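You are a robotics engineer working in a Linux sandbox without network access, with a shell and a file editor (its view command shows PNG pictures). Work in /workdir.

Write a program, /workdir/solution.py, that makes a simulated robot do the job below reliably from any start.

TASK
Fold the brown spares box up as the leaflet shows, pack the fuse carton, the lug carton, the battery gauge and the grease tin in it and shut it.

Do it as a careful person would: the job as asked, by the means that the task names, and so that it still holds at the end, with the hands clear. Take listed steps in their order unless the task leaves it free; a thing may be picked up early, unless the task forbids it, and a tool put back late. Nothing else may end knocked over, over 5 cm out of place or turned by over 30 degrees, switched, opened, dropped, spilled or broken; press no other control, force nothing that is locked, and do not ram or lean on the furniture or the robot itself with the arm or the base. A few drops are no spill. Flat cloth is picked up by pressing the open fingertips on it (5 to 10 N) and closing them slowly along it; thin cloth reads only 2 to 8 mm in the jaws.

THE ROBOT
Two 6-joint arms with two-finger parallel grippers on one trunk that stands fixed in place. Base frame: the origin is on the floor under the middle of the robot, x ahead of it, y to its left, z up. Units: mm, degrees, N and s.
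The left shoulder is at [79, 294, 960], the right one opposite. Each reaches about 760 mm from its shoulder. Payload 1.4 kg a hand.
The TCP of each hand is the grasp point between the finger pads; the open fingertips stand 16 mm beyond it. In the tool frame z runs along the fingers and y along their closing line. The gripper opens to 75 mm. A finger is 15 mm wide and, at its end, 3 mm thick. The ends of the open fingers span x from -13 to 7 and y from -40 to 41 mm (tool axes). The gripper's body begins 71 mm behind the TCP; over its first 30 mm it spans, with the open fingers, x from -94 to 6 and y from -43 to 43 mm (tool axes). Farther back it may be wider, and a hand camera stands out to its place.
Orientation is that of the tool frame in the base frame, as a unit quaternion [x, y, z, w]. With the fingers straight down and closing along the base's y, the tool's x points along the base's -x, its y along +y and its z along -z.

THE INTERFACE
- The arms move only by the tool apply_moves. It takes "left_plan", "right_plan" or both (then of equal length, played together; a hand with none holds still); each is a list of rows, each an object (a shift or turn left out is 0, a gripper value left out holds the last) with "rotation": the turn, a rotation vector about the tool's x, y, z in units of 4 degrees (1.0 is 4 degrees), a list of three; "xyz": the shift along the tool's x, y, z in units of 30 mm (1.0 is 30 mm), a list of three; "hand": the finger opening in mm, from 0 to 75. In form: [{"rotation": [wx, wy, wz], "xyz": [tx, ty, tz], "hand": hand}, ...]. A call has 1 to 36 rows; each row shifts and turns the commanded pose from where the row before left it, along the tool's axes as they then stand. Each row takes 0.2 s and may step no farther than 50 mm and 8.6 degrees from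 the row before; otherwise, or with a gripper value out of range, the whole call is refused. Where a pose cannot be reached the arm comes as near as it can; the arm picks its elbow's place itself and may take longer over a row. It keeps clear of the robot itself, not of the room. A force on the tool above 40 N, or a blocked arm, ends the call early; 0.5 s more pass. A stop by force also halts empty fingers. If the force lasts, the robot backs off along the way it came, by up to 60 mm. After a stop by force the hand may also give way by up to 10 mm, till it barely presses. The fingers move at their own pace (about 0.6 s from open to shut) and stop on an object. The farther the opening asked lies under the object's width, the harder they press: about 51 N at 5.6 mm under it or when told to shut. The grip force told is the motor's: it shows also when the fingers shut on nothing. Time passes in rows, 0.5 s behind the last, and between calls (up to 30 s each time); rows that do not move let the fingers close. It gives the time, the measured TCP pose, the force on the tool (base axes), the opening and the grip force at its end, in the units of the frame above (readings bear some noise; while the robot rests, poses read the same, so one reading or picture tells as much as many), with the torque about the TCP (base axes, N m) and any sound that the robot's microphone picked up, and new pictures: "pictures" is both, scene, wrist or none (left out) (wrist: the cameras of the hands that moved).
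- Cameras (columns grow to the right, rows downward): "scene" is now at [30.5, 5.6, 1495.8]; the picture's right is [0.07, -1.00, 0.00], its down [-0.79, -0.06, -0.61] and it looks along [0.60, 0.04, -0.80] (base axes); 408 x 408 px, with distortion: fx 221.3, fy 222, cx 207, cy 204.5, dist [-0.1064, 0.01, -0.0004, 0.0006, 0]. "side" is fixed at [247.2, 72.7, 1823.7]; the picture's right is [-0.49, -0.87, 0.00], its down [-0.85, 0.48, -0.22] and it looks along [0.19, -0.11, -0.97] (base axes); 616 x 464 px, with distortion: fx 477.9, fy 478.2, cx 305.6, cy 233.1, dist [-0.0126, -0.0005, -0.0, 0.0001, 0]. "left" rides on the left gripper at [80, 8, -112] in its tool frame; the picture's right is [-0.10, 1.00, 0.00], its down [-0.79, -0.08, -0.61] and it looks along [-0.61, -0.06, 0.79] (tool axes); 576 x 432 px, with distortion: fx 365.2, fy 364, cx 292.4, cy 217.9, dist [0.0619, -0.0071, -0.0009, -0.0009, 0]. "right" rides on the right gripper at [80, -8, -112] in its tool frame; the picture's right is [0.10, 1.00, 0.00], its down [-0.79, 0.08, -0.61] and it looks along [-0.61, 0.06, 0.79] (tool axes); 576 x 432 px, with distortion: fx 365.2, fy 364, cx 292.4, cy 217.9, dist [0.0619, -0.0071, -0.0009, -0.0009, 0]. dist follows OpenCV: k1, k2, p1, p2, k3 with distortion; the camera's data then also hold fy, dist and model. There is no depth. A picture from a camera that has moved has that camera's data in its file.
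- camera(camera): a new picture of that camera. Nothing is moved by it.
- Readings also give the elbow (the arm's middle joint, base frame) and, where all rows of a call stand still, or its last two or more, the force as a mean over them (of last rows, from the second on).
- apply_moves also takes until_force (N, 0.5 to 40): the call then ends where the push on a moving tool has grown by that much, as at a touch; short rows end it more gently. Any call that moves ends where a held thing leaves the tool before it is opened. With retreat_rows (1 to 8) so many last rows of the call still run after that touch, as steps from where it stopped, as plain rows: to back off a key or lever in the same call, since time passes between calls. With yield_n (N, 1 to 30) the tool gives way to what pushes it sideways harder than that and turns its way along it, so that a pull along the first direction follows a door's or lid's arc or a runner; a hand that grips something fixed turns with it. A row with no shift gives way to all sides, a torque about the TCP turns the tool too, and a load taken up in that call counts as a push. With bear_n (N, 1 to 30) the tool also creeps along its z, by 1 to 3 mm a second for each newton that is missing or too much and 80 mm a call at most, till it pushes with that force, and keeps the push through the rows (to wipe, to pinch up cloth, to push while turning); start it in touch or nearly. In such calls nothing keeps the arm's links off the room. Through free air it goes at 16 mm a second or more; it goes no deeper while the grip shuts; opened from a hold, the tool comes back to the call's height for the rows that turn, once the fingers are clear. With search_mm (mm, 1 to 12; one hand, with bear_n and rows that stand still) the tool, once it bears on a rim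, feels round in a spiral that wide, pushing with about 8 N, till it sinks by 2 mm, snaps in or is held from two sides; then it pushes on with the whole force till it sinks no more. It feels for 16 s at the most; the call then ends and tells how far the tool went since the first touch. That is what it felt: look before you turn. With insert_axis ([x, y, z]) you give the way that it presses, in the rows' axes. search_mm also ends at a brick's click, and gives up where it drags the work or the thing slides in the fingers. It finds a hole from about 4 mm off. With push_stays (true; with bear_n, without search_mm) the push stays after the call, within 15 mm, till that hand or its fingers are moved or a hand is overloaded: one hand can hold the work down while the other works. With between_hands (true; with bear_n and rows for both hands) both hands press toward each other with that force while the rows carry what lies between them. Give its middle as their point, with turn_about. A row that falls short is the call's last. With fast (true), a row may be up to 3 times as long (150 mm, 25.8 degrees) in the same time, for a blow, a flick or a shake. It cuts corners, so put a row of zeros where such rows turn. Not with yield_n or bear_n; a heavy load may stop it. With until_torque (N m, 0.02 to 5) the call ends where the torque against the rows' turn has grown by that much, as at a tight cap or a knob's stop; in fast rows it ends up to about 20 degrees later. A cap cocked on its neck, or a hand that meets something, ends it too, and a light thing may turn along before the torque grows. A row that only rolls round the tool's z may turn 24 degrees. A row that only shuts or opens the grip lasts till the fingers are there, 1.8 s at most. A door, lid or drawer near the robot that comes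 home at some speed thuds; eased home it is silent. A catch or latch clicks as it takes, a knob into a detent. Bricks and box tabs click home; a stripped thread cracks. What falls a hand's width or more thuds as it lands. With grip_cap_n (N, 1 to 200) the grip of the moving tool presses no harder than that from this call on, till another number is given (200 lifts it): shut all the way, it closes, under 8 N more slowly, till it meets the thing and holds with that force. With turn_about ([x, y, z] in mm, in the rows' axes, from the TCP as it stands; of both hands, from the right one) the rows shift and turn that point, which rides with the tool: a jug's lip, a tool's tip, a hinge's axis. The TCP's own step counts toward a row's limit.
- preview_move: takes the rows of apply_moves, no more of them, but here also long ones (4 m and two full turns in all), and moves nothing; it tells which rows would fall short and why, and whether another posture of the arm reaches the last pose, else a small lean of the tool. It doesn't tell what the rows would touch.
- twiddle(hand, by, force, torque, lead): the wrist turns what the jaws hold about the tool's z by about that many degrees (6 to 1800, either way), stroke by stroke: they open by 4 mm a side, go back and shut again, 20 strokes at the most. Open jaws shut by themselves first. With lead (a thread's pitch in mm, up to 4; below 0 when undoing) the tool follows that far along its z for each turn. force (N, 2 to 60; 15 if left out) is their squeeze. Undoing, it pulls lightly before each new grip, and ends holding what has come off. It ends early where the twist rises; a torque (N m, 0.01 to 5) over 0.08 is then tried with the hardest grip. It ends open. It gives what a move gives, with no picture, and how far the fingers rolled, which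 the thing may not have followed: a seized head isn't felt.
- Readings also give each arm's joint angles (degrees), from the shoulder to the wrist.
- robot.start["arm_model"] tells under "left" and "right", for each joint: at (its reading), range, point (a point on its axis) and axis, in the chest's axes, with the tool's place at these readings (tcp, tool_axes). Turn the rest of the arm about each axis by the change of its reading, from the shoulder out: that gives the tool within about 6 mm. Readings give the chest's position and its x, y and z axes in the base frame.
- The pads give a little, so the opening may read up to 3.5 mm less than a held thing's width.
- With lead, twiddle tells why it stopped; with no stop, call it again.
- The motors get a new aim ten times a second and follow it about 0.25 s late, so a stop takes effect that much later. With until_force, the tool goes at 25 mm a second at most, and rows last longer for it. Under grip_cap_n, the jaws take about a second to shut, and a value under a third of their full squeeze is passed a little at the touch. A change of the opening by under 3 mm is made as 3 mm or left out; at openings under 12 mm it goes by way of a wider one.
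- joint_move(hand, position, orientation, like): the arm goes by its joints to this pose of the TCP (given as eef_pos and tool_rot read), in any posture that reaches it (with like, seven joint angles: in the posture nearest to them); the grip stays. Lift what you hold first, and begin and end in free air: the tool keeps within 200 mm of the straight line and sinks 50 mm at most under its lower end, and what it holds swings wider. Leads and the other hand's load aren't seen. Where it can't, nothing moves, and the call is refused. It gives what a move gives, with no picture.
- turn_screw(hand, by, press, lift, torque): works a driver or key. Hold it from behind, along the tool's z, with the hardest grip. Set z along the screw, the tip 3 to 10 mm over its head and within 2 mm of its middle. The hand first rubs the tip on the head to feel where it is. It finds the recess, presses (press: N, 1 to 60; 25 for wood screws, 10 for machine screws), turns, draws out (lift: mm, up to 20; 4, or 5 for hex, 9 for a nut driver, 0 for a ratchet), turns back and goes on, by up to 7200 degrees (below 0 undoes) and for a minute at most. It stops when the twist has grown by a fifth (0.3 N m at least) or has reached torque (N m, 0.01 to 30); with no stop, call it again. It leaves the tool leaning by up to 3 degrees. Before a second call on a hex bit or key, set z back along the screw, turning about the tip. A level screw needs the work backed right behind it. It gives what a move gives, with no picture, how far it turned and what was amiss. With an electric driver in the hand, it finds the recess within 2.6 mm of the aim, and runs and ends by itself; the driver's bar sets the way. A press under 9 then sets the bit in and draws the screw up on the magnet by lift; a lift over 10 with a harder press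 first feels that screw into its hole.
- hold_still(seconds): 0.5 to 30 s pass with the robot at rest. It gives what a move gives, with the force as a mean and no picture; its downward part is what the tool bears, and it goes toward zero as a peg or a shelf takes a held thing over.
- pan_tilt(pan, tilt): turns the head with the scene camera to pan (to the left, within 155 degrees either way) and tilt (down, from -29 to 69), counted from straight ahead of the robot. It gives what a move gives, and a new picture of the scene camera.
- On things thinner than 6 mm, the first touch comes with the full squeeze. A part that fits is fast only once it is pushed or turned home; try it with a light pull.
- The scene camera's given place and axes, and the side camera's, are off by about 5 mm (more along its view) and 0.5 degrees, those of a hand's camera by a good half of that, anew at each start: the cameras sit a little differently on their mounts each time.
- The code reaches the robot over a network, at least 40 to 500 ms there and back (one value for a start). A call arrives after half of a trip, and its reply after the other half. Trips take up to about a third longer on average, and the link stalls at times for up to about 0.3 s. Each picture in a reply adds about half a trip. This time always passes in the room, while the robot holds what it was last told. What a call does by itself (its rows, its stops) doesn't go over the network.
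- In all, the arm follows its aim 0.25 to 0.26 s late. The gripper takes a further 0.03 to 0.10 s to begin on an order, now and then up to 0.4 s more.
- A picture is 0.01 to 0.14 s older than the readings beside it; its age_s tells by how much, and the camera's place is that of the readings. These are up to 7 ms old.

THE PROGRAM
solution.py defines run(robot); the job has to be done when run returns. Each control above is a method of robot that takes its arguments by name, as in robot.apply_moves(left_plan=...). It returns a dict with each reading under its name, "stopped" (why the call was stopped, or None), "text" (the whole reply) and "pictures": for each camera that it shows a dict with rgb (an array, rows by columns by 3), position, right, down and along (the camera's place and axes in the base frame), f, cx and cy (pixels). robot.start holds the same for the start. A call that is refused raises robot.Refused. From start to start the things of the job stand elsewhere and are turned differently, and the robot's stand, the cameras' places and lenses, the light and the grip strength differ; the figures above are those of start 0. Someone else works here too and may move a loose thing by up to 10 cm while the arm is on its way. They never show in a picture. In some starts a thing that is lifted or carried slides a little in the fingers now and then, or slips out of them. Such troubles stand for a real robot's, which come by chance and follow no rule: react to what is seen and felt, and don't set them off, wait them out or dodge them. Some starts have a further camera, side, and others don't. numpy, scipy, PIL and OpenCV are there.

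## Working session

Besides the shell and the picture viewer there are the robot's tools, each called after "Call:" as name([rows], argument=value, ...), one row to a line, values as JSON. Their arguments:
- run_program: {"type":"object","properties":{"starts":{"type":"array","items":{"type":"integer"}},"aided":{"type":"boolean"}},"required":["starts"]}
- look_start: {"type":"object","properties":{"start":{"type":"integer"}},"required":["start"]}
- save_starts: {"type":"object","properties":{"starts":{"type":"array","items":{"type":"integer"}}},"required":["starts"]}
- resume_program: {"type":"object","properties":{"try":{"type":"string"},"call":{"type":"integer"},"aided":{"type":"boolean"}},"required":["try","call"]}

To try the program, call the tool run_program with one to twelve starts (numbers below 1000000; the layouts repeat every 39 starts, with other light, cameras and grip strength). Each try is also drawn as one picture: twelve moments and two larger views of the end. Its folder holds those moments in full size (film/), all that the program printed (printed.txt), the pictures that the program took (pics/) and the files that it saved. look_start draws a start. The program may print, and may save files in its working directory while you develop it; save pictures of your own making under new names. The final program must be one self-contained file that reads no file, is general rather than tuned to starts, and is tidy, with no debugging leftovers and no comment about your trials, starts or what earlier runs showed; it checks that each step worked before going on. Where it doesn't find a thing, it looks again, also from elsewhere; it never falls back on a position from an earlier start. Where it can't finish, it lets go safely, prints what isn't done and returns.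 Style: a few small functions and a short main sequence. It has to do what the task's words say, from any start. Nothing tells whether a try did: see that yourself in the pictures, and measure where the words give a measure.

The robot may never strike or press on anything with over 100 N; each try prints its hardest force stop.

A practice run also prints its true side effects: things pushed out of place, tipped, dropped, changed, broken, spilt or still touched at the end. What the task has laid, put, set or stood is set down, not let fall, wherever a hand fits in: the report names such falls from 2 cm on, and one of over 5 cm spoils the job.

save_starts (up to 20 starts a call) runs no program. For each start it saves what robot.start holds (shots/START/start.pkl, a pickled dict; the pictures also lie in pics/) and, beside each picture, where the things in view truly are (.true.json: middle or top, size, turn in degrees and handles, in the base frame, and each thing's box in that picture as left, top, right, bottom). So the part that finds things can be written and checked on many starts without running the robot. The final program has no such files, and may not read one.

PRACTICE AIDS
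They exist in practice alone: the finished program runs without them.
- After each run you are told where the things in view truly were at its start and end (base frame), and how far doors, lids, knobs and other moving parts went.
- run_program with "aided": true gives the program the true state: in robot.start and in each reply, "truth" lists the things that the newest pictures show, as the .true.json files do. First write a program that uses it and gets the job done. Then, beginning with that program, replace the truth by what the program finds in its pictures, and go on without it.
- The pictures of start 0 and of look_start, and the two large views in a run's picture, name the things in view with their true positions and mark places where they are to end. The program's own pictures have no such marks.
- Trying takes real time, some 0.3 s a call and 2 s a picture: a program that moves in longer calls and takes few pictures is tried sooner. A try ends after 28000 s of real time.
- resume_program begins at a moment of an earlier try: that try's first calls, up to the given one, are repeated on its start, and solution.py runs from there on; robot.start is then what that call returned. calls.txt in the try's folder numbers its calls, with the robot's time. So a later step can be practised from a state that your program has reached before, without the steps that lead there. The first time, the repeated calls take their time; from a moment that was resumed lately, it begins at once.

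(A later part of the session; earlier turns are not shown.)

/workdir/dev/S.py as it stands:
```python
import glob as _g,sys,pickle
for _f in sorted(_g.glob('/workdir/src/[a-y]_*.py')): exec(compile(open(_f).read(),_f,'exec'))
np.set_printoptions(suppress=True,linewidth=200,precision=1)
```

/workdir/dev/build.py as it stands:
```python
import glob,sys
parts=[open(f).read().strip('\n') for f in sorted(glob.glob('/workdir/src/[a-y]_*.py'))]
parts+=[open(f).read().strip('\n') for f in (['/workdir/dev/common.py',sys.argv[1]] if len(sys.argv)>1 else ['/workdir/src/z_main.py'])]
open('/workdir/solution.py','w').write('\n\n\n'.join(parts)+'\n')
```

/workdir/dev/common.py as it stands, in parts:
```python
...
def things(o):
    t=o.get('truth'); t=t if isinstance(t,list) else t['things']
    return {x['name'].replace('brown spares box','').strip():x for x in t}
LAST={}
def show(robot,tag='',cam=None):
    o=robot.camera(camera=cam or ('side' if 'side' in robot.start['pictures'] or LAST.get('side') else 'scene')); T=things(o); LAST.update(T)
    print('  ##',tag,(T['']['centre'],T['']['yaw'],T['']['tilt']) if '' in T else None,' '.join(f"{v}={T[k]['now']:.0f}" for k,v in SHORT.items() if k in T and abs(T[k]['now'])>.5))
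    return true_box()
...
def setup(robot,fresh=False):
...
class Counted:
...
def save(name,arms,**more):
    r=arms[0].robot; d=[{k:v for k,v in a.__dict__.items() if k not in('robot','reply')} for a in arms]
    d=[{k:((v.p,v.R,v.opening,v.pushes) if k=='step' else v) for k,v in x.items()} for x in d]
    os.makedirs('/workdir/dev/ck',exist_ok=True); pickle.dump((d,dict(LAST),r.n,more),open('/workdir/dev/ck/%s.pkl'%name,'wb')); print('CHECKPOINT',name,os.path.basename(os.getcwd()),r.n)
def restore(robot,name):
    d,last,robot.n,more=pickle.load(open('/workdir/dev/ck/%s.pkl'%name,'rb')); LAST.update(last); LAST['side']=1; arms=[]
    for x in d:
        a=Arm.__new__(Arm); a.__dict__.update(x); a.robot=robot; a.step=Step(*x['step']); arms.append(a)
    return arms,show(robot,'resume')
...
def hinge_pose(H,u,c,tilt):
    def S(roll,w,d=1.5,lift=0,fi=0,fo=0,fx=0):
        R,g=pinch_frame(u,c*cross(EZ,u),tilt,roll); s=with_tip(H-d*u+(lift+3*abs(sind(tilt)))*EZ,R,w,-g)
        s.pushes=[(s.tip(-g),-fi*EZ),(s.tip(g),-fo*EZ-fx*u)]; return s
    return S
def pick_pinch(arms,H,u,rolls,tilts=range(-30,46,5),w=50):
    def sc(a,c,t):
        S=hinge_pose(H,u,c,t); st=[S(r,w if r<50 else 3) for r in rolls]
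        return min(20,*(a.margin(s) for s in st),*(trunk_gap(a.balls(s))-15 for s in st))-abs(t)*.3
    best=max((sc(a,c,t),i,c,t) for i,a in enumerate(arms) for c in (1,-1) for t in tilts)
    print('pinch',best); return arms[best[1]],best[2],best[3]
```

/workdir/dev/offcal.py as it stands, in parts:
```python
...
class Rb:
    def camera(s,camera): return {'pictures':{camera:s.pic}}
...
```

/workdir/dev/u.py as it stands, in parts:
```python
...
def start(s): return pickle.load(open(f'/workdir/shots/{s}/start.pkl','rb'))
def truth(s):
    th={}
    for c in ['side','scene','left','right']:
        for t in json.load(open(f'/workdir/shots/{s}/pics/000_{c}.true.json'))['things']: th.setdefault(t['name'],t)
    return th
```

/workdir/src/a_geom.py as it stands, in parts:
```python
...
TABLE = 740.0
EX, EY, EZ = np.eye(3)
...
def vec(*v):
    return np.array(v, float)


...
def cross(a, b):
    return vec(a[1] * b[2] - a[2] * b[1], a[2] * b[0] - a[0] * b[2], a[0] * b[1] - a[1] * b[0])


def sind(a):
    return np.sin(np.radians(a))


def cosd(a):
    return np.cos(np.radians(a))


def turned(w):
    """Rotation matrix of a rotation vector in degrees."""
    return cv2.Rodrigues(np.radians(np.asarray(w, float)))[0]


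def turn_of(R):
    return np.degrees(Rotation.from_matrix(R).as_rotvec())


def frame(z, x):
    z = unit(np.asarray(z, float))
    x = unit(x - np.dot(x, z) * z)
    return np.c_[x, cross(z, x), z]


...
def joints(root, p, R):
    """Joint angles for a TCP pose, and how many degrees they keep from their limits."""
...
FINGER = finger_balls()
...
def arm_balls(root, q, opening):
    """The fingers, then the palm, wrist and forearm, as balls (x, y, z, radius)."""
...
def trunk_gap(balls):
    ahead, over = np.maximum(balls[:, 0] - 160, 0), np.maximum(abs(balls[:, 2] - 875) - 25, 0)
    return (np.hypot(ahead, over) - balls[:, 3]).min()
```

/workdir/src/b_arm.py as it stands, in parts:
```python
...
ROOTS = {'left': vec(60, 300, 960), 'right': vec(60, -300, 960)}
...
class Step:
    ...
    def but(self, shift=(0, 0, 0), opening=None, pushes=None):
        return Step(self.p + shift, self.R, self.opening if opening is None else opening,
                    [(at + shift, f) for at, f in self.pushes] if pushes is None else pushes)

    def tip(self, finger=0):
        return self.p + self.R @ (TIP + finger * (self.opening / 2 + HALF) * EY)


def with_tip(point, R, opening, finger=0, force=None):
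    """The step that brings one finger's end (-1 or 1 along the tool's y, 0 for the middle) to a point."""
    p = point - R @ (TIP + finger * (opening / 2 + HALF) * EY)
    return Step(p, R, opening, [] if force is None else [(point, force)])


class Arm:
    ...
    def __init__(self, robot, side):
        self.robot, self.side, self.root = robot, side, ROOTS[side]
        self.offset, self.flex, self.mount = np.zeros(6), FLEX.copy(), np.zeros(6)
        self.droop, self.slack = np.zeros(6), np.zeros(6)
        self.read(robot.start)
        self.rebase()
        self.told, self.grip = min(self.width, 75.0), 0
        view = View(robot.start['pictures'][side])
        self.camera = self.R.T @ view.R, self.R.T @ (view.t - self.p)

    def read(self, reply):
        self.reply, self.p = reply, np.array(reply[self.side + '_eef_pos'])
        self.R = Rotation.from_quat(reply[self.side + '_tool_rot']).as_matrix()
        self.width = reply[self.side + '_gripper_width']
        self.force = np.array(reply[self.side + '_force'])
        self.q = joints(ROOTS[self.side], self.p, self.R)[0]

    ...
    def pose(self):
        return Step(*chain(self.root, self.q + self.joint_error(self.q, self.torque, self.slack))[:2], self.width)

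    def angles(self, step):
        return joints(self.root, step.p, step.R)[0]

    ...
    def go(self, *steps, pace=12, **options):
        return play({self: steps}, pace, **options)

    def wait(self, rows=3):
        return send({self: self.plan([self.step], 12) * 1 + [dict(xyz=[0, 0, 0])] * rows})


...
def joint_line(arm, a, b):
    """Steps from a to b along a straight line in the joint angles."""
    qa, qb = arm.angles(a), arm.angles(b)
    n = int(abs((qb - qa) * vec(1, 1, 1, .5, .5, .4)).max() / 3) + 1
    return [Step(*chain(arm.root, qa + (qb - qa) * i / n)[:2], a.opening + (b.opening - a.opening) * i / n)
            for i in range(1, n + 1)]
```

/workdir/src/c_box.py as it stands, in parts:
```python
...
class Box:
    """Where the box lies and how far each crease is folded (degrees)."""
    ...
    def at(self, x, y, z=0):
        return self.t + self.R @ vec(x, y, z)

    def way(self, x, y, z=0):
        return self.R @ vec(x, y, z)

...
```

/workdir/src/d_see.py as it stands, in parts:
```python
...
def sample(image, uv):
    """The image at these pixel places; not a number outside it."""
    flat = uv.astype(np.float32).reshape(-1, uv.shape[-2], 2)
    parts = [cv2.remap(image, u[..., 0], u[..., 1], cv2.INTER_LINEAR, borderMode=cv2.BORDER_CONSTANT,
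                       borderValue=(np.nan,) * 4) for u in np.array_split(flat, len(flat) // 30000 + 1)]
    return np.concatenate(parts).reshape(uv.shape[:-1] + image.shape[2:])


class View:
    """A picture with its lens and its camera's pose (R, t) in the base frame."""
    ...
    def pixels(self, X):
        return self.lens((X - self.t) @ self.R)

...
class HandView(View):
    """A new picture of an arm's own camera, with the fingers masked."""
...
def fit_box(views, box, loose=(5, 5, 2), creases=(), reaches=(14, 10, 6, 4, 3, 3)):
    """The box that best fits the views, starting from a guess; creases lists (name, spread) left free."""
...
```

View /tmp/m.png

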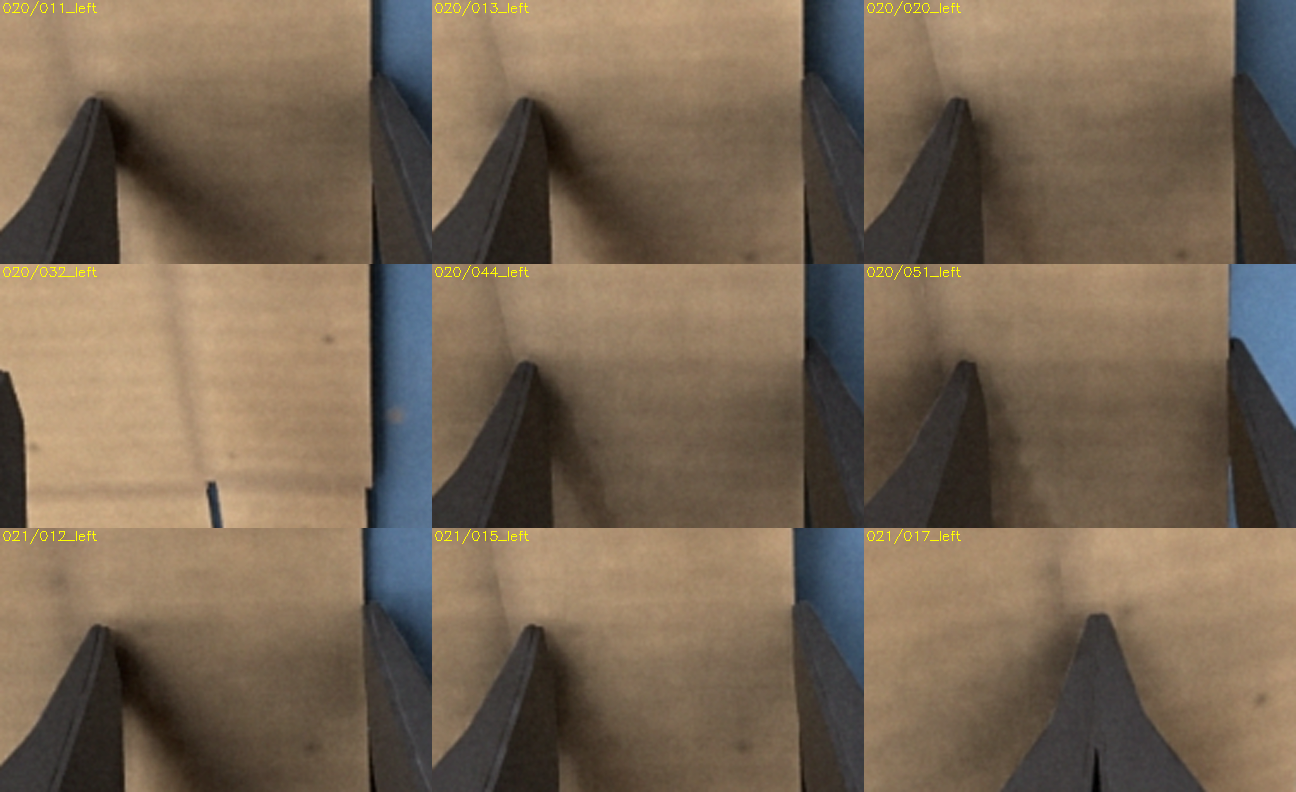

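```bash
cd /workdir
cat > dev/reach.py <<'E'
exec(open('/workdir/dev/S.py').read())
def pinch_frame(u,cam,tilt,roll):
    R=turned(tilt*cross(EZ,cam))@frame(-EZ,cam)
    R=turned(roll*cross(u,EZ))@R
    return R,int(np.sign(R[:,1]@u))
def score(root,H,u,c,t,rolls):
    m=30
    for r,w in rolls:
        R,g=pinch_frame(u,c*cross(EZ,u),t,r); s=with_tip(H,R,w,-g); q,mm=joints(root,s.p,R); m=min(m,mm)
        if m<0: return m
        B=arm_balls(root,q,w); hi=B[2*len(FINGER):]
        m=min(m,trunk_gap(B)-15,(hi[:,2]-hi[:,3]).min()-TABLE+8)
    return m
def table(az,rolls,tilts):
    u=vec(cosd(az),sind(az),0); print('outward az',az,rolls)
    ys=range(300,-51,-50); print('     ',*('%4d'%y for y in ys))
    for x in range(200,701,50):
        print('%4d:'%x,*('%4d'%max(0,max(score(ROOTS[a],vec(x,y,743),u,c,t,rolls) for a in ROOTS for c in (1,-1) for t in tilts)) for y in ys))
if __name__=='__main__':
    for az in (0,180,140,-140,90,-90): table(az,[(-5,60),(45,45)],(-15,0,15))
E
python3 dev/reach.py
```

```text
outward az 0 [(-5, 60), (45, 45)]
       300  250  200  150  100   50    0  -50
 200:    0    0    0    0    0    0    0    0
 250:    0    0    0    0    0    0    0    0
 300:    0    0    0    0    0    0    0    0
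 350:    9   19   29   30   27   28   28   28
 400:   22   28   30   30   30   30   30   30
 450:   30   30   30   30   30   30   14   30
 500:   25   26   27   24   15    9    4    9
 550:    0    0    0    0    0    0    0    0
 600:    0    0    0    0    0    0    0    0
 650:    0    0    0    0    0    0    0    0
 700:    0    0    0    0    0    0    0    0
outward az 180 [(-5, 60), (45, 45)]
       300  250  200  150  100   50    0  -50
 200:    0    0    0    0    0    0    0    0
 250:    0    0    0    0    0    0    0    0
 300:   12   15   16   13   12   10    6   10
 350:    2    5    7    8    3    0    0    0
 400:    0    0    0    0    0    0    0    0
 450:    0    0    0    0    0    0    0    0
 500:    0    0    0    0    0    0    0    0
 550:    0    0    0    0    0    0    0    0
 600:    0    0    0    0    0    0    0    0
 650:    0    0    0    0    0    0    0    0
 700:    0    0    0    0    0    0    0    0
outward az 140 [(-5, 60), (45, 45)]
       300  250  200  150  100   50    0  -50
 200:    0    0    0    0    0    0    0    0
 250:    0    0    0    0    0    0    0    0
 300:   17   13    8    3   15   20   20   20
 350:   16   12    8   14   30   30   30   30
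 400:    7    8    0    0   14   30   30   30
 450:    0    0    0    0    0    0    2   15
 500:    0    0    0    0    0    0    0    0
 550:    0    0    0    0    0    0    0    0
 600:    0    0    0    0    0    0    0    0
 650:    0    0    0    0    0    0    0    0
 700:    0    0    0    0    0    0    0    0
outward az -140 [(-5, 60), (45, 45)]
       300  250  200  150  100   50    0  -50
 200:    0    0    0    0    0    0    0    0
 250:    0    0    0    0    0    0    0    0
 300:   17   20   20   20   20   20   20   20
 350:   16   22   29   30   30   30   30   30
 400:    7   13   18   24   29   30   30   30
 450:    0    0    5    9   13   15    2    0
 500:    0    0    0    0    0    0    0    0
 550:    0    0    0    0    0    0    0    0
 600:    0    0    0    0    0    0    0    0
 650:    0    0    0    0    0    0    0    0
 700:    0    0    0    0    0    0    0    0
outward az 90 [(-5, 60), (45, 45)]
       300  250  200  150  100   50    0  -50
 200:    0    0    0    0    0    0    0    0
 250:   11   11   11   11    2   11   11   11
 300:   28   25   25   17    7   25   25   26
 350:   30   30   30   30   18   30   30   30
 400:   30   30   30   27   14   23   30   30
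 450:   30   30   30   22    5    0   26   30
 500:   30   30   28   11    0    0    0   21
 550:   30   25    0    0    0    0    0    0
 600:    0    0    0    0    0    0    0    0
 650:    0    0    0    0    0    0    0    0
 700:    0    0    0    0    0    0    0    0
outward az -90 [(-5, 60), (45, 45)]
       300  250  200  150  100   50    0  -50
 200:    0    0    0    0    0    0    0    0
 250:   11   11   11   11   11   11   11   11
 300:   28   30   30   30   30   26   25   25
 350:   30   30   30   30   30   30   30   30
 400:   30   30   30   30   30   30   30   23
 450:   30   30   30   30   30   30   26    0
 500:   30   30   30   30   30   21    0    0
 550:   30   30   30   26    0    0    0    0
 600:    0    7    0    0    0    0    0    0
 650:    0    0    0    0    0    0    0    0
 700:    0    0    0    0    0    0    0    0
```

```bash
cd /workdir; cat > /tmp/lay.py <<'E'
exec(open('/workdir/dev/S.py').read())
sys.path.insert(0,'/workdir/dev'); import u
ims=[]
order=sorted(range(39),key=lambda s:u.truth(s)['brown spares box']['centre'][0])
print([(s,int(u.truth(s)['brown spares box']['centre'][0])) for s in order])
for s in order[::2]:
    v=View(u.start(s)['pictures']['scene'])
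    xs=np.arange(900,50,-4.);ys=np.arange(750,-650,-4.)
    G=np.stack([*np.meshgrid(xs,ys,indexing='ij'),np.full((len(xs),len(ys)),741.)],-1)
    im=np.nan_to_num(sample(v.rgb,v.pixels(G))).astype(np.uint8)[...,::-1].copy()
    for x in (200,400,600,800): cv2.line(im,(0,(900-x)//4),(8,(900-x)//4),(0,255,255))
    for y in (300,-300): cv2.circle(im,((750-y)//4,(900-60)//4),3,(0,0,255),-1)
    cv2.putText(im,str(s),(12,14),0,.5,(0,255,255),1); ims.append(im)
cv2.imwrite('/tmp/m.png',np.vstack([np.hstack(ims[i:i+4]) for i in range(0,20,4)]))
E
python3 /tmp/lay.py
```

```text
[(1, 319), (28, 341), (38, 343), (23, 345), (5, 367), (13, 367), (6, 370), (37, 378), (11, 385), (7, 388), (3, 395), (30, 401), (14, 404), (9, 408), (0, 416), (29, 418), (8, 422), (36, 426), (10, 430), (21, 438), (34, 438), (2, 439), (19, 443), (12, 452), (33, 465), (15, 469), (18, 472), (32, 479), (22, 494), (4, 499), (16, 501), (27, 505), (24, 506), (35, 506), (31, 507), (26, 510), (17, 521), (20, 528), (25, 554)]
```

View /tmp/m.png

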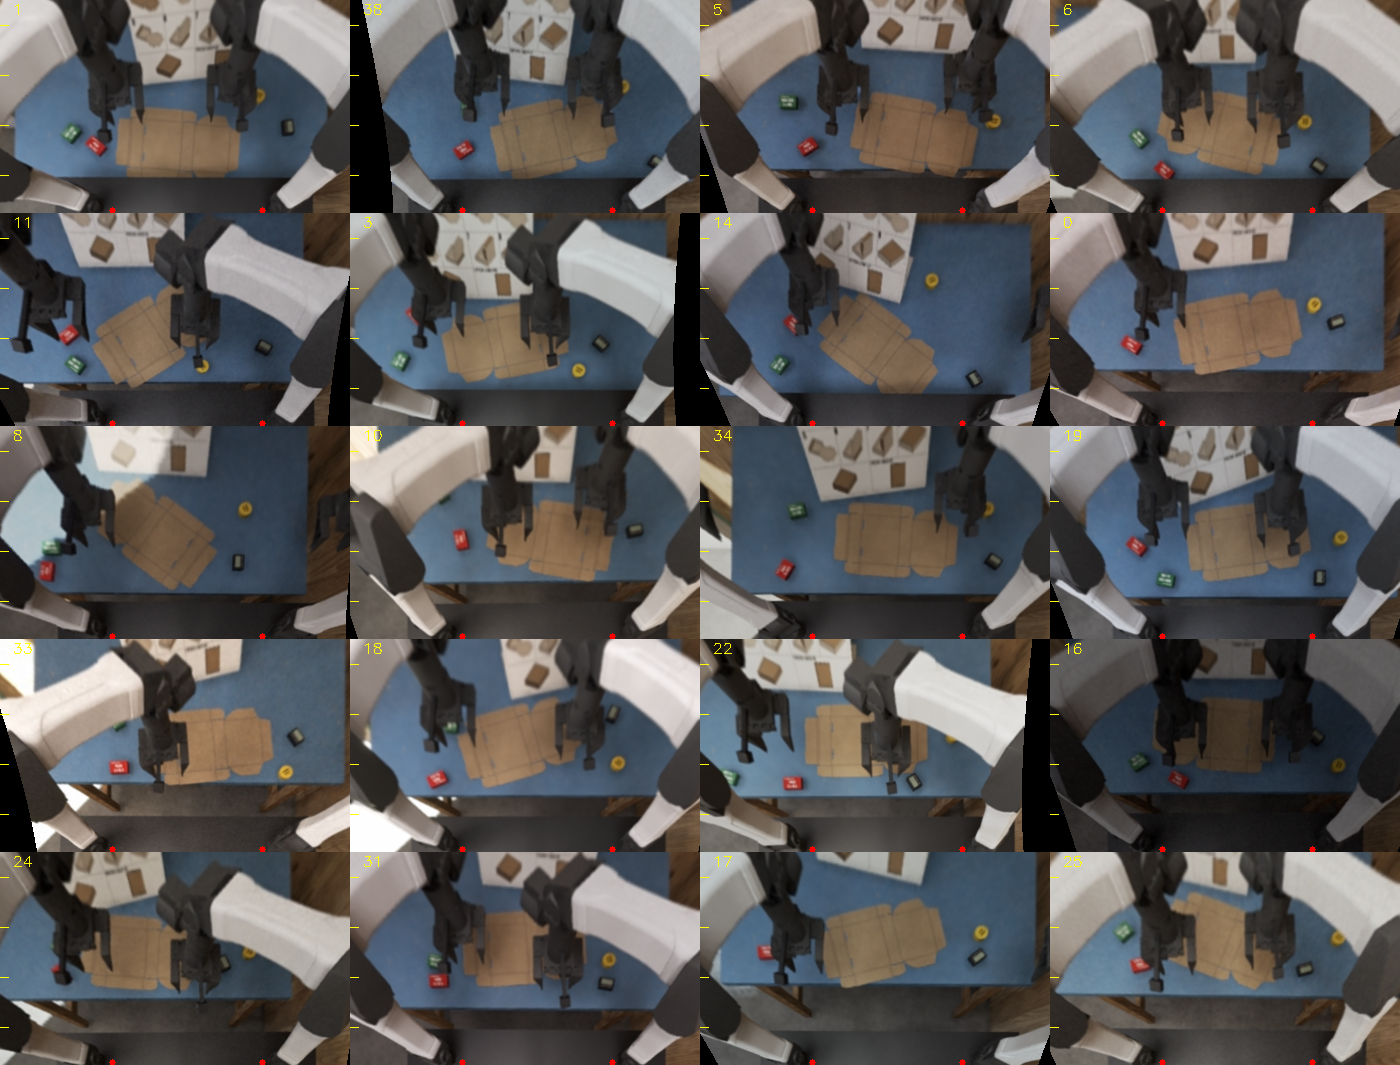

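```bash
cd /workdir; grep -v '^$' runs/019_start1/printed.txt | cut -c1-135 | grep -A9 -E "====.*wing" | head -40;  grep -v '^$' runs/019_start1/printed.txt | cut -c1-135 | grep -E "====|shut"; grep -A7 "for name,H" runs/019_start1/solution.py | cut -c1-150
```

```text
==== ('back ear', -1) 7 (17.0, 0, -1, 10)
shut l tip [-114.7  103.2    1.7] err [1.3 6.3 1. ] [ 2.3 -0.8  0.4] F [-1.7  1.  16.7] w 54.2/62.8 g 7.6 
==== ('back ear', -1) 7 (17.0, 0, -1, 10)
shut l tip [-116.2  102.9    2.1] err [-0.2  6.   1.3] [ 2.5 -0.8  0.6] F [-1.3  2.5 17.5] w 54.2/62.8 g 7.5 
==== ('front ear', -1) 7 (15.5, 0, 1, 15)
shut l tip [-113.2 -109.     2.8] err [ 2.8 -8.1  1.9] [-2.6 -0.3 -0.2] F [ 0.9 -0.3 18.3] w 55.6/66.8 g 5.9 
    for name,H,U,W,d,grip,fi,fo,r0,tops,pace in (
        (('back ear',-1),(-116,73.3),(0,1),54,8,7,11,3,-5,[5,15,25],8),
        (('back ear',-1),(-116,73.3),(0,1),54,8,7,11,3,-5,[5,15,25,35,45,55],8),
        (('front ear',-1),(-116,-73.3),(0,-1),60,6,7,11,3,-5,[5,15,25,35,45],8)):
        def st(roll,w,c,tilt,lift=0,fi=0,fo=0):
            u=box.way(*U); I=box.at(*H,3+3*abs(sind(tilt)))-d*u
            R,g=pinch_frame(u,c*cross(EZ,u),tilt,roll); s=with_tip(I+lift*EZ,R,w,-g); s.pushes=[(s.tip(-g),-fi*EZ),(s.tip(g),-fo*EZ)]; return s
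        best=max((min(20,*(arm.margin(st(r,62,c,t)) for r in (-5,20,tops[-1])),*(trunk_gap(arm.balls(st(r,62,c,t)))-15 for r in (-5,tops[-1])))-abs(t)
```

```bash
cd /workdir; for r in 017 018; do grep -v '^$' runs/${r}_start1/printed.txt | cut -c1-135 | grep -A7 -E "====.*wing" | head -20; grep "('wing'," runs/${r}_start1/solution.py | tail -2| cut -c1-150; done; grep -v '^$' runs/019_start1/printed.txt | cut -c1-125 | tail -17
```

```text
==== ('wing', -1) 8 (25.0, 1, -1, 0)
  ##  ([319.0, 91.0, 741.0], 177.0, 0) 
down r tip [-109.3  208.2    2. ] err [-3.7 -1.8  1.3] [-0.4 -0.  -0.2] F [ 1.5 -0.1 13.9] w 64.8/64.5 g 0.1 stops so far: 2, the harde
roll 25 r tip [-103.2  206.1    9.4] err [-4.6 -3.9 -6. ] [-1.8  0.1 -0.3] F [-2.5  0.6  5.4] w 19.4/56.7 g 0.1 stops so far: 2, the ha
  ## 25 ([320.0, 90.0, 742.0], 177.0, 0) 
  ## off ([316.0, 93.0, 742.0], 176.0, 0) 
  ## later ([316.0, 93.0, 742.0], 176.0, 0) 
==== ('wing', -1) 8 (25.0, 1, -1, 0)
  ##  ([316.0, 93.0, 742.0], 176.0, 0) 
down r tip [-109.5  209.3    1.8] err [-3.8 -0.7  1.2] [-0.3 -0.1 -0.3] F [ 2.1  1.7 13. ] w 64.8/64.5 g 0.0 stops so far: 2, the harde
roll 15 r tip [-103.9  208.2    7.7] err [-3.  -1.8 -3.1] [-1.   0.1 -0.6] F [-1.2 -0.3  8.6] w 26.4/59.8 g 0.1 stops so far: 2, the ha
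  ## 15 ([319.0, 92.0, 742.0], 177.0, 0) 
  ## off ([315.0, 94.0, 742.0], 176.0, 0) 
  ## later ([315.0, 94.0, 742.0], 176.0, 0) 
        (('wing',-1),(-92,210),(-1,0),39,20,8,12,4,-4,[25],20),
        (('wing',-1),(-92,210),(-1,0),39,20,8,12,4,-4,[15,30],20)):
                ('wing', 'lid', (92, 200), (0, -s),
KEY={'iw':'inner','wt':'top','fw':'front','rfe':('front ear',1),'lfe':('front ear',-1),'rbe':('back ear',1),'lbe':('back ear',-1),'rs':('side',1),'ls'
==== ('front ear', -1) 7 (15.5, 0, 1, 15)
  ##  ([319.0, 95.0, 741.0], 176.0, 0) lbe=32
down l tip [-112.7 -106.7    3. ] err [ 3.3 -2.3  2.4] [-1.6 -0.5 -0.3] F [-1.2  1.4 12.2] w 71.4/71.5 g 0.0 
shut l tip [-113.2 -109.     2.8] err [ 2.8 -8.1  1.9] [-2.6 -0.3 -0.2] F [ 0.9 -0.3 18.3] w 55.6/66.8 g 5.9 
roll 5 l tip [-112.1 -107.4    6.9] err [ 3.9 -6.5  0.2] [-1.5 -0.8  0. ] F [ 1.5 -1.7 11.3] w 55.4/66.8 g 5.1 
  ## 5 ([320.0, 97.0, 742.0], 177.0, 0) lfe=9 lbe=32
roll 15 l tip [-112.2 -105.7   12.2] err [ 3.8 -6.2 -0.2] [-1.  -1.2  0.1] F [ 0.9 -0.8 11.5] w 55.4/66.8 g 5.0 
  ## 15 ([320.0, 97.0, 742.0], 177.0, 0) lfe=18 lbe=32
roll 25 l tip [-111.7 -102.9   17. ] err [ 4.3 -5.9 -0.6] [-1.1 -1.   0.3] F [ 2.8 -1.7 11.3] w 55.3/63.6 g 4.9 
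  ## 25 ([320.0, 97.0, 742.0], 177.0, 0) lfe=28 lbe=32
roll 35 l tip [-111.8  -99.6   21.3] err [ 4.2 -6.2 -0.8] [-0.7 -1.1  0.3] F [ 2.7 -2.4 11.6] w 55.3/63.6 g 4.0 
  ## 35 ([320.0, 97.0, 742.0], 177.0, 0) lfe=38 lbe=32
roll 45 l tip [-111.3  -94.7   24.8] err [ 4.7 -5.7 -0.7] [-0.9 -1.2  0.4] F [ 2.2 -2.1 10.6] w 55.3/60.5 g 4.3 
  ## 45 ([320.0, 97.0, 742.0], 177.0, 0) lfe=48 lbe=32
  ## open ([319.0, 97.0, 742.0], 177.0, 0) lfe=20 lbe=32
  ## off ([319.0, 97.0, 742.0], 177.0, 0) lfe=20 lbe=32
  ## later ([319.0, 97.0, 742.0], 177.0, 0) lfe=20
```

```bash
cd /workdir; cat > dev/t5.py <<'E'
def trial(robot):
    arms,box=setup(robot)
    name,Hb,U,W='flap',(0,267.6,3),(0,1),39.4
    a,c,t=pick_pinch(arms,box.at(*Hb),box.way(*U),(-5,25,45),tilts=(0,))
    S=hinge_pose(box.at(*Hb),box.way(*U),c,t)
    a.go(*joint_line(a,a.step,S(-5,75,d=14,lift=70)),pace=30)
    for grip,fi,fo,r0,fr in ((8,9,4,-5,12),(14,9,4,-5,12),(22,9,4,-5,12),(8,7,8,-6,12),(14,7,8,-6,12),(14,7,8,-6,6),(14,12,4,-3,16),(30,7,8,-6,16)):
        box=fit_box([HandView(a)],show(robot,'',a.side) if 0 else Box(box.x,box.y,box.yaw,box.angles),loose=(10,10,3)); H=box.at(*Hb); u=box.way(*U); S=hinge_pose(H,u,c,t); w0=W+8
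        a.go(S(r0,w0,d=4.5,lift=8)); a.go(S(r0,w0,d=4.5),S(r0,w0,d=4.5,fi=fi,fo=fo),pace=5)
        e0=turn_of(a.pose().R@a.step.R.T)@cross(u,EZ); z0=a.pose().tip()[2]-740
        a.grip=grip; a.go(S(r0,W-3,d=-1.5,fi=fi,fo=fo),pace=3); a.wait()
        sh=(a.pose().tip()-a.step.tip())@u+(a.width-W+3)/-2; e1=turn_of(a.pose().R@a.step.R.T)@cross(u,EZ)
        print('==',grip,fi,fo,r0,fr,'roll err %.1f %.1f z %.1f %.1f shift %.1f w %.1f g %.1f'%(e0,e1,z0,a.pose().tip()[2]-740,sh,a.width,a.reply[a.side+'_gripper_force']))
        S=hinge_pose(H+sh*u,u,c,t); w=a.width; log=[]
        for roll in (0,5,10,14,18,22,26):
            a.go(S(roll,w,d=-1.5,fi=fr),pace=6); T=things(robot.camera(camera=a.side)); log.append('%d:%.0f/%.1f/%.0f'%(roll,T['lid flap']['now'],a.width,a.reply[a.side+'_gripper_force']))
            if a.width<w-8: break
        print('  ',*log)
        a.go(a.step.but(pushes=[]),a.step.but(4*EZ,pushes=[]),pace=8); a.grip=0; a.go(S(-5,75,d=14,lift=70),pace=20); box=show(robot)
        if box.angles['flap']>2.5: break
E
cd dev; python3 build.py t5.py
```

```text
(no output)
```

Call:
run_program(starts=[1], aided=true)

```text
start 1: the program ran to its end; ended at 127 s after 97 calls; force stops 0; side effects: none; picture: runs/022_start1/film.png
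truly, at the start (base frame, mm): brown spares box middle [319.0, 90.0, 741.0], turned 176.0 degrees; fuse carton middle [310.0, 347.0, 749.0], turned -131.0 degrees; brown spares box inside top [319.0, 88.0, 743.0], turned 176.0 degrees; lug carton middle [359.0, 444.0, 750.0], turned -39.0 degrees; battery gauge middle [385.0, -407.0, 750.0], turned -174.0 degrees; grease tin middle [508.0, -290.0, 749.0], turned -113.0 degrees; brown spares box lid middle [305.0, -106.0, 741.0], turned to 0.0 degrees (shut 90.0, open 0.0); brown spares box lid flap middle [298.0, -196.0, 741.0], turned to 0.0 degrees (shut 90.0, open 0.0); brown spares box left lid wing middle [414.0, -117.0, 741.0], turned to 0.0 degrees (shut 90.0, open 0.0); brown spares box back wall middle [311.0, -10.0, 741.0], turned to -0.0 degrees (shut 90.0, open 0.0); brown spares box right lid wing middle [194.0, -101.0, 741.0], turned to 0.0 degrees (shut 90.0, open 0.0); brown spares box front wall middle [326.0, 191.0, 741.0], turned to -0.0 degrees (shut 90.0, open 0.0); brown spares box wall top middle [328.0, 218.0, 741.0], turned to -0.0 degrees (shut 90.0, open 0.0); brown spares box right front ear middle [206.0, 201.0, 741.0], turned to -0.0 degrees (shut 90.0, open 0.0); brown spares box inner wall middle [330.0, 245.0, 741.0], turned to 0.0 degrees (shut 90.0, open 0.0); brown spares box left back ear middle [432.0, -18.0, 741.0], turned to 0.0 degrees (shut 90.0, open 0.0)
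truly, at the end (base frame, mm): brown spares box middle [322.0, 48.0, 741.0], turned 176.0 degrees; fuse carton middle [310.0, 347.0, 749.0], turned -131.0 degrees; brown spares box inside top [322.0, 46.0, 743.0], turned 176.0 degrees; lug carton middle [359.0, 444.0, 750.0], turned -39.0 degrees; battery gauge middle [385.0, -407.0, 750.0], turned -174.0 degrees; grease tin middle [508.0, -290.0, 749.0], turned -113.0 degrees; brown spares box lid flap middle [300.0, -239.0, 745.0], turned to 9.7 degrees (shut 90.0, open 0.0); brown spares box lid middle [307.0, -148.0, 741.0], turned to 0.0 degrees (shut 90.0, open 0.0); brown spares box left lid wing middle [417.0, -159.0, 742.0], turned to 0.2 degrees (shut 90.0, open 0.0); brown spares box right lid wing middle [197.0, -143.0, 742.0], turned to 0.3 degrees (shut 90.0, open 0.0); brown spares box back wall middle [314.0, -53.0, 741.0], turned to -0.0 degrees (shut 90.0, open 0.0); brown spares box left back ear middle [434.0, -61.0, 742.0], turned to 0.1 degrees (shut 90.0, open 0.0); brown spares box right back ear middle [194.0, -43.0, 742.0], turned to 0.0 degrees (shut 90.0, open 0.0); brown spares box inner wall middle [333.0, 202.0, 742.0], turned to -0.0 degrees (shut 90.0, open 0.0); brown spares box left side middle [442.0, 38.0, 742.0], turned to 0.0 degrees (shut 90.0, open 0.0); brown spares box right side middle [201.0, 57.0, 742.0], turned to 0.1 degrees (shut 90.0, open 0.0)
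truly, parts that move: brown spares box lid turns from 90 (shut) to 0 (open) degrees: 0 at the start, -0.1 to 0 on the way, 0 at the end; brown spares box lid flap turns from 90 (shut) to 0 (open) degrees: 0 at the start, 0 to 29.1 on the way, 9.7 at the end; brown spares box left lid wing turns from 90 (shut) to 0 (open) degrees: 0 at the start, 0 to 0.2 on the way, 0.2 at the end; brown spares box back wall turns from 90 (shut) to 0 (open) degrees: -0 at the start, -0 to -0 on the way, -0 at the end; brown spares box right lid wing turns from 90 (shut) to 0 (open) degrees: 0 at the start, 0 to 0.3 on the way, 0.3 at the end; brown spares box front wall turns from 90 (shut) to 0 (open) degrees: -0 at the start, -0 to -0 on the way, -0 at the end; brown spares box wall top turns from 90 (shut) to 0 (open) degrees: -0 at the start, -0 to -0 on the way, 0 at the end; brown spares box right front ear turns from 90 (shut) to 0 (open) degrees: -0 at the start, -0 to -0 on the way, -0 at the end
```

```bash
cd /workdir; dev/p 150
```

```text
  ## start ([319.0, 90.0, 741.0], 176.0, 0) 
pinch (np.float64(19.37069033934003), 1, -1, 0)
== 8 9 4 -5 12 roll err 0.2 0.7 z 1.2 0.3 shift 2.5 w 35.5 g 4.7
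   0:4/35.5/5 5:8/35.5/5 10:0/18.7/0
  ##  ([319.0, 81.0, 742.0], 176.0, 0) 
== 14 9 4 -5 12 roll err -0.0 0.7 z 1.2 0.7 shift 3.5 w 33.3 g 11.6
   0:4/33.3/12 5:9/33.2/11 10:0/12.6/0
  ##  ([320.0, 70.0, 742.0], 176.0, 0) 
== 22 9 4 -5 12 roll err 0.3 0.7 z 1.1 0.6 shift 7.0 w 28.1 g 20.0
   0:-0/0.2/2
  ##  ([320.0, 67.0, 742.0], 176.0, 0) 
== 8 7 8 -6 12 roll err 0.8 1.6 z 1.1 0.4 shift 5.3 w 33.3 g 6.6
   0:4/33.3/6 5:0/19.2/0
  ##  ([321.0, 58.0, 741.0], 176.0, 0) 
== 14 7 8 -6 12 roll err 0.3 1.2 z 1.3 0.3 shift 6.6 w 29.8 g 12.9
   0:5/29.1/9 5:0/12.1/0
  ##  ([322.0, 49.0, 742.0], 176.0, 0) 
== 14 7 8 -6 6 roll err 0.4 1.2 z 1.1 0.4 shift 7.1 w 29.6 g 11.9
   0:1/13.8/0
  ##  ([322.0, 47.0, 742.0], 176.0, 0) flap=1
== 14 12 4 -3 16 roll err 0.4 -0.4 z 0.5 0.5 shift -4.5 w 40.3 g 11.6
   0:5/40.1/10 5:10/40.0/10 10:15/39.8/9 14:18/37.1/12 18:21/36.9/10 22:25/36.7/10 26:29/36.7/10
  ##  ([322.0, 48.0, 741.0], 176.0, 0) flap=10
```

```bash
cd /workdir
cat > /tmp/r2.py <<'E'
sys_=open('/workdir/dev/reach.py').read().split("if __name__")[0]; exec(sys_)
ys=range(350,-351,-50)
for az in (0,30,60,90,120,150,180):
    u=vec(cosd(az),sind(az),0); print('az',az,*('%4d'%y for y in ys))
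    for x in range(250,601,50):
        row=[]
        for y in ys:
            H=vec(x,y,743)
            p=max(score(ROOTS[a],H,u,c,t,[(-4,60),(45,45)]) for a in ROOTS for c in (1,-1) for t in (-12,0,12))
            w=max(score(ROOTS[a],H+8*EZ,u,c,t,[(0,30),(35,3),(65,3)]) for a in ROOTS for c in (1,-1) for t in (-45,-30,-15,0,15,30,45)) if p>0 else 0
            row.append('%2d/%-2d'%(max(p,0),max(w,0)) if p>0 else '  .  ')
        if any('/' in r for r in row): print(x,*row)
E
python3 /tmp/r2.py
```

```text
az 0  350  300  250  200  150  100   50    0  -50 -100 -150 -200 -250 -300 -350
350 16/0   6/0  16/0  25/0  30/0  30/0  28/0  30/0  28/0  30/0  30/0  25/0  16/0   6/0  16/0 
400 26/0  20/0  26/0  30/1  30/8  30/8  30/8  30/0  30/8  30/8  30/8  30/1  26/0  20/0  26/0 
450 30/8  30/3  30/8  30/8  30/17 30/19 30/19  9/18 30/19 30/19 30/17 30/8  30/8  30/3  30/8 
500 28/10 27/8  28/10 27/15 24/19 14/19  8/18  3/15  8/18 14/19 24/19 27/15 28/10 27/8  28/10
az 30  350  300  250  200  150  100   50    0  -50 -100 -150 -200 -250 -300 -350
300  6/0   6/0   6/0   6/0   6/0   6/0   6/0   6/0   5/0   3/0   6/0   6/0   6/0   6/0   6/0 
350 24/8  30/8  30/8  30/9  30/15 30/19 30/19 30/17 30/0  30/0  19/0  20/3  24/8  30/8  30/8 
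400 30/8  30/19 30/19 30/19 30/19 30/19 30/19 30/19 30/18 30/18 30/8  30/8  30/8  30/19 30/19
450 30/15 30/19 30/19 30/19 30/19 30/19 30/19 29/19 20/18 28/15 30/15 30/8  30/15 30/19 30/19
500 30/19 30/19 30/19 30/19 30/19 28/18 11/18   .     .    6/16 25/16 28/19 30/19 30/19 30/19
550 14/18  8/18  7/18   .     .     .     .     .     .     .     .   14/17 14/18  8/18  7/18
az 60  350  300  250  200  150  100   50    0  -50 -100 -150 -200 -250 -300 -350
300 19/8  19/8  19/8  19/8  19/6  14/8  19/8  19/8  19/8  19/8  19/8  19/8  19/8  19/8  19/8 
350 30/19 30/19 30/19 30/19 30/18 30/19 30/15 30/12 30/9  30/13 30/19 30/19 30/19 30/19 30/19
400 30/19 30/19 30/19 30/19 30/18 30/18 30/19 28/19 30/19 30/19 30/19 30/19 30/19 30/19 30/19
450 30/19 30/19 30/19 30/19 30/18 30/18 30/18 16/18 28/19 30/19 30/19 30/19 30/19 30/19 30/19
500 30/19 30/19 30/19 30/19 30/18 30/18 19/15   .    7/18 18/18 30/19 30/19 30/19 30/19 30/19
550 21/18 26/18 28/18 26/18 19/18  4/18   .     .     .     .     .    8/18 21/18 26/18 28/18
az 90  350  300  250  200  150  100   50    0  -50 -100 -150 -200 -250 -300 -350
250  4/8   4/8   4/6   4/0   4/0   4/8   4/8   4/8   4/8   4/8   4/8   4/8   4/8   4/8   4/6 
300 30/19 30/19 25/11 25/0  17/0   7/19 25/19 25/19 30/19 30/19 30/19 30/19 30/19 30/19 25/11
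350 30/19 30/18 30/18 30/15 26/15 14/18 30/19 30/19 30/19 30/19 30/19 30/19 30/19 30/18 30/18
400 30/19 30/18 30/18 30/15 22/15  9/15 18/18 30/19 30/19 30/19 30/19 30/19 30/19 30/18 30/18
450 30/18 30/18 30/18 29/15 16/15   .     .   20/18 30/19 30/19 30/19 30/19 30/18 30/18 30/18
500 30/18 30/18 30/15 20/15   .     .     .     .   11/18 30/18 30/19 30/19 30/18 30/18 30/15
550 30/18 30/15 12/15   .     .     .     .     .     .     .   16/18 30/18 30/18 30/15 12/15
az 120  350  300  250  200  150  100   50    0  -50 -100 -150 -200 -250 -300 -350
300 20/6  16/1  16/3  12/3   5/3   3/19 16/19 20/19 29/19 30/19 27/19 23/12 20/6  16/1  16/3 
350 30/15 29/15 20/9  12/15  6/15 27/18 30/19 30/19 30/19 30/18 30/18 30/18 30/15 29/15 20/9 
400 29/15 21/9  13/9   3/9    .     .   30/18 30/18 30/18 30/18 30/18 30/15 29/15 21/9  13/9 
450 19/15 11/9   1/9    .     .     .    7/18 30/18 30/18 30/18 30/15 27/15 19/15 11/9   1/9 
500  1/9    .     .     .     .     .     .    3/15 17/15 22/15 19/15 11/15  1/9    .     .  
az 150  350  300  250  200  150  100   50    0  -50 -100 -150 -200 -250 -300 -350
300 18/8  18/9  13/15 10/15 18/15 18/18 18/18 18/17 20/15 20/15 20/15 18/10 18/8  18/0  13/0 
350 14/1  11/9   9/9   2/15   .   10/15 25/15 27/15 26/15 24/15 21/9  17/9  14/1  11/0   9/0 
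400  2/0   5/0   0/9    .     .     .     .    7/15 10/9  10/9   8/9   6/1   2/0   5/0   0/0 
az 180  350  300  250  200  150  100   50    0  -50 -100 -150 -200 -250 -300 -350
300 14/0  12/0  14/0  16/0  12/9  10/9   7/9   2/8   7/9  10/9  12/9  16/0  14/0  12/0  14/0 
350  5/0   2/0   5/0   6/0   6/0   2/0    .     .     .    2/0   6/0   6/0   5/0   2/0   5/0 
```

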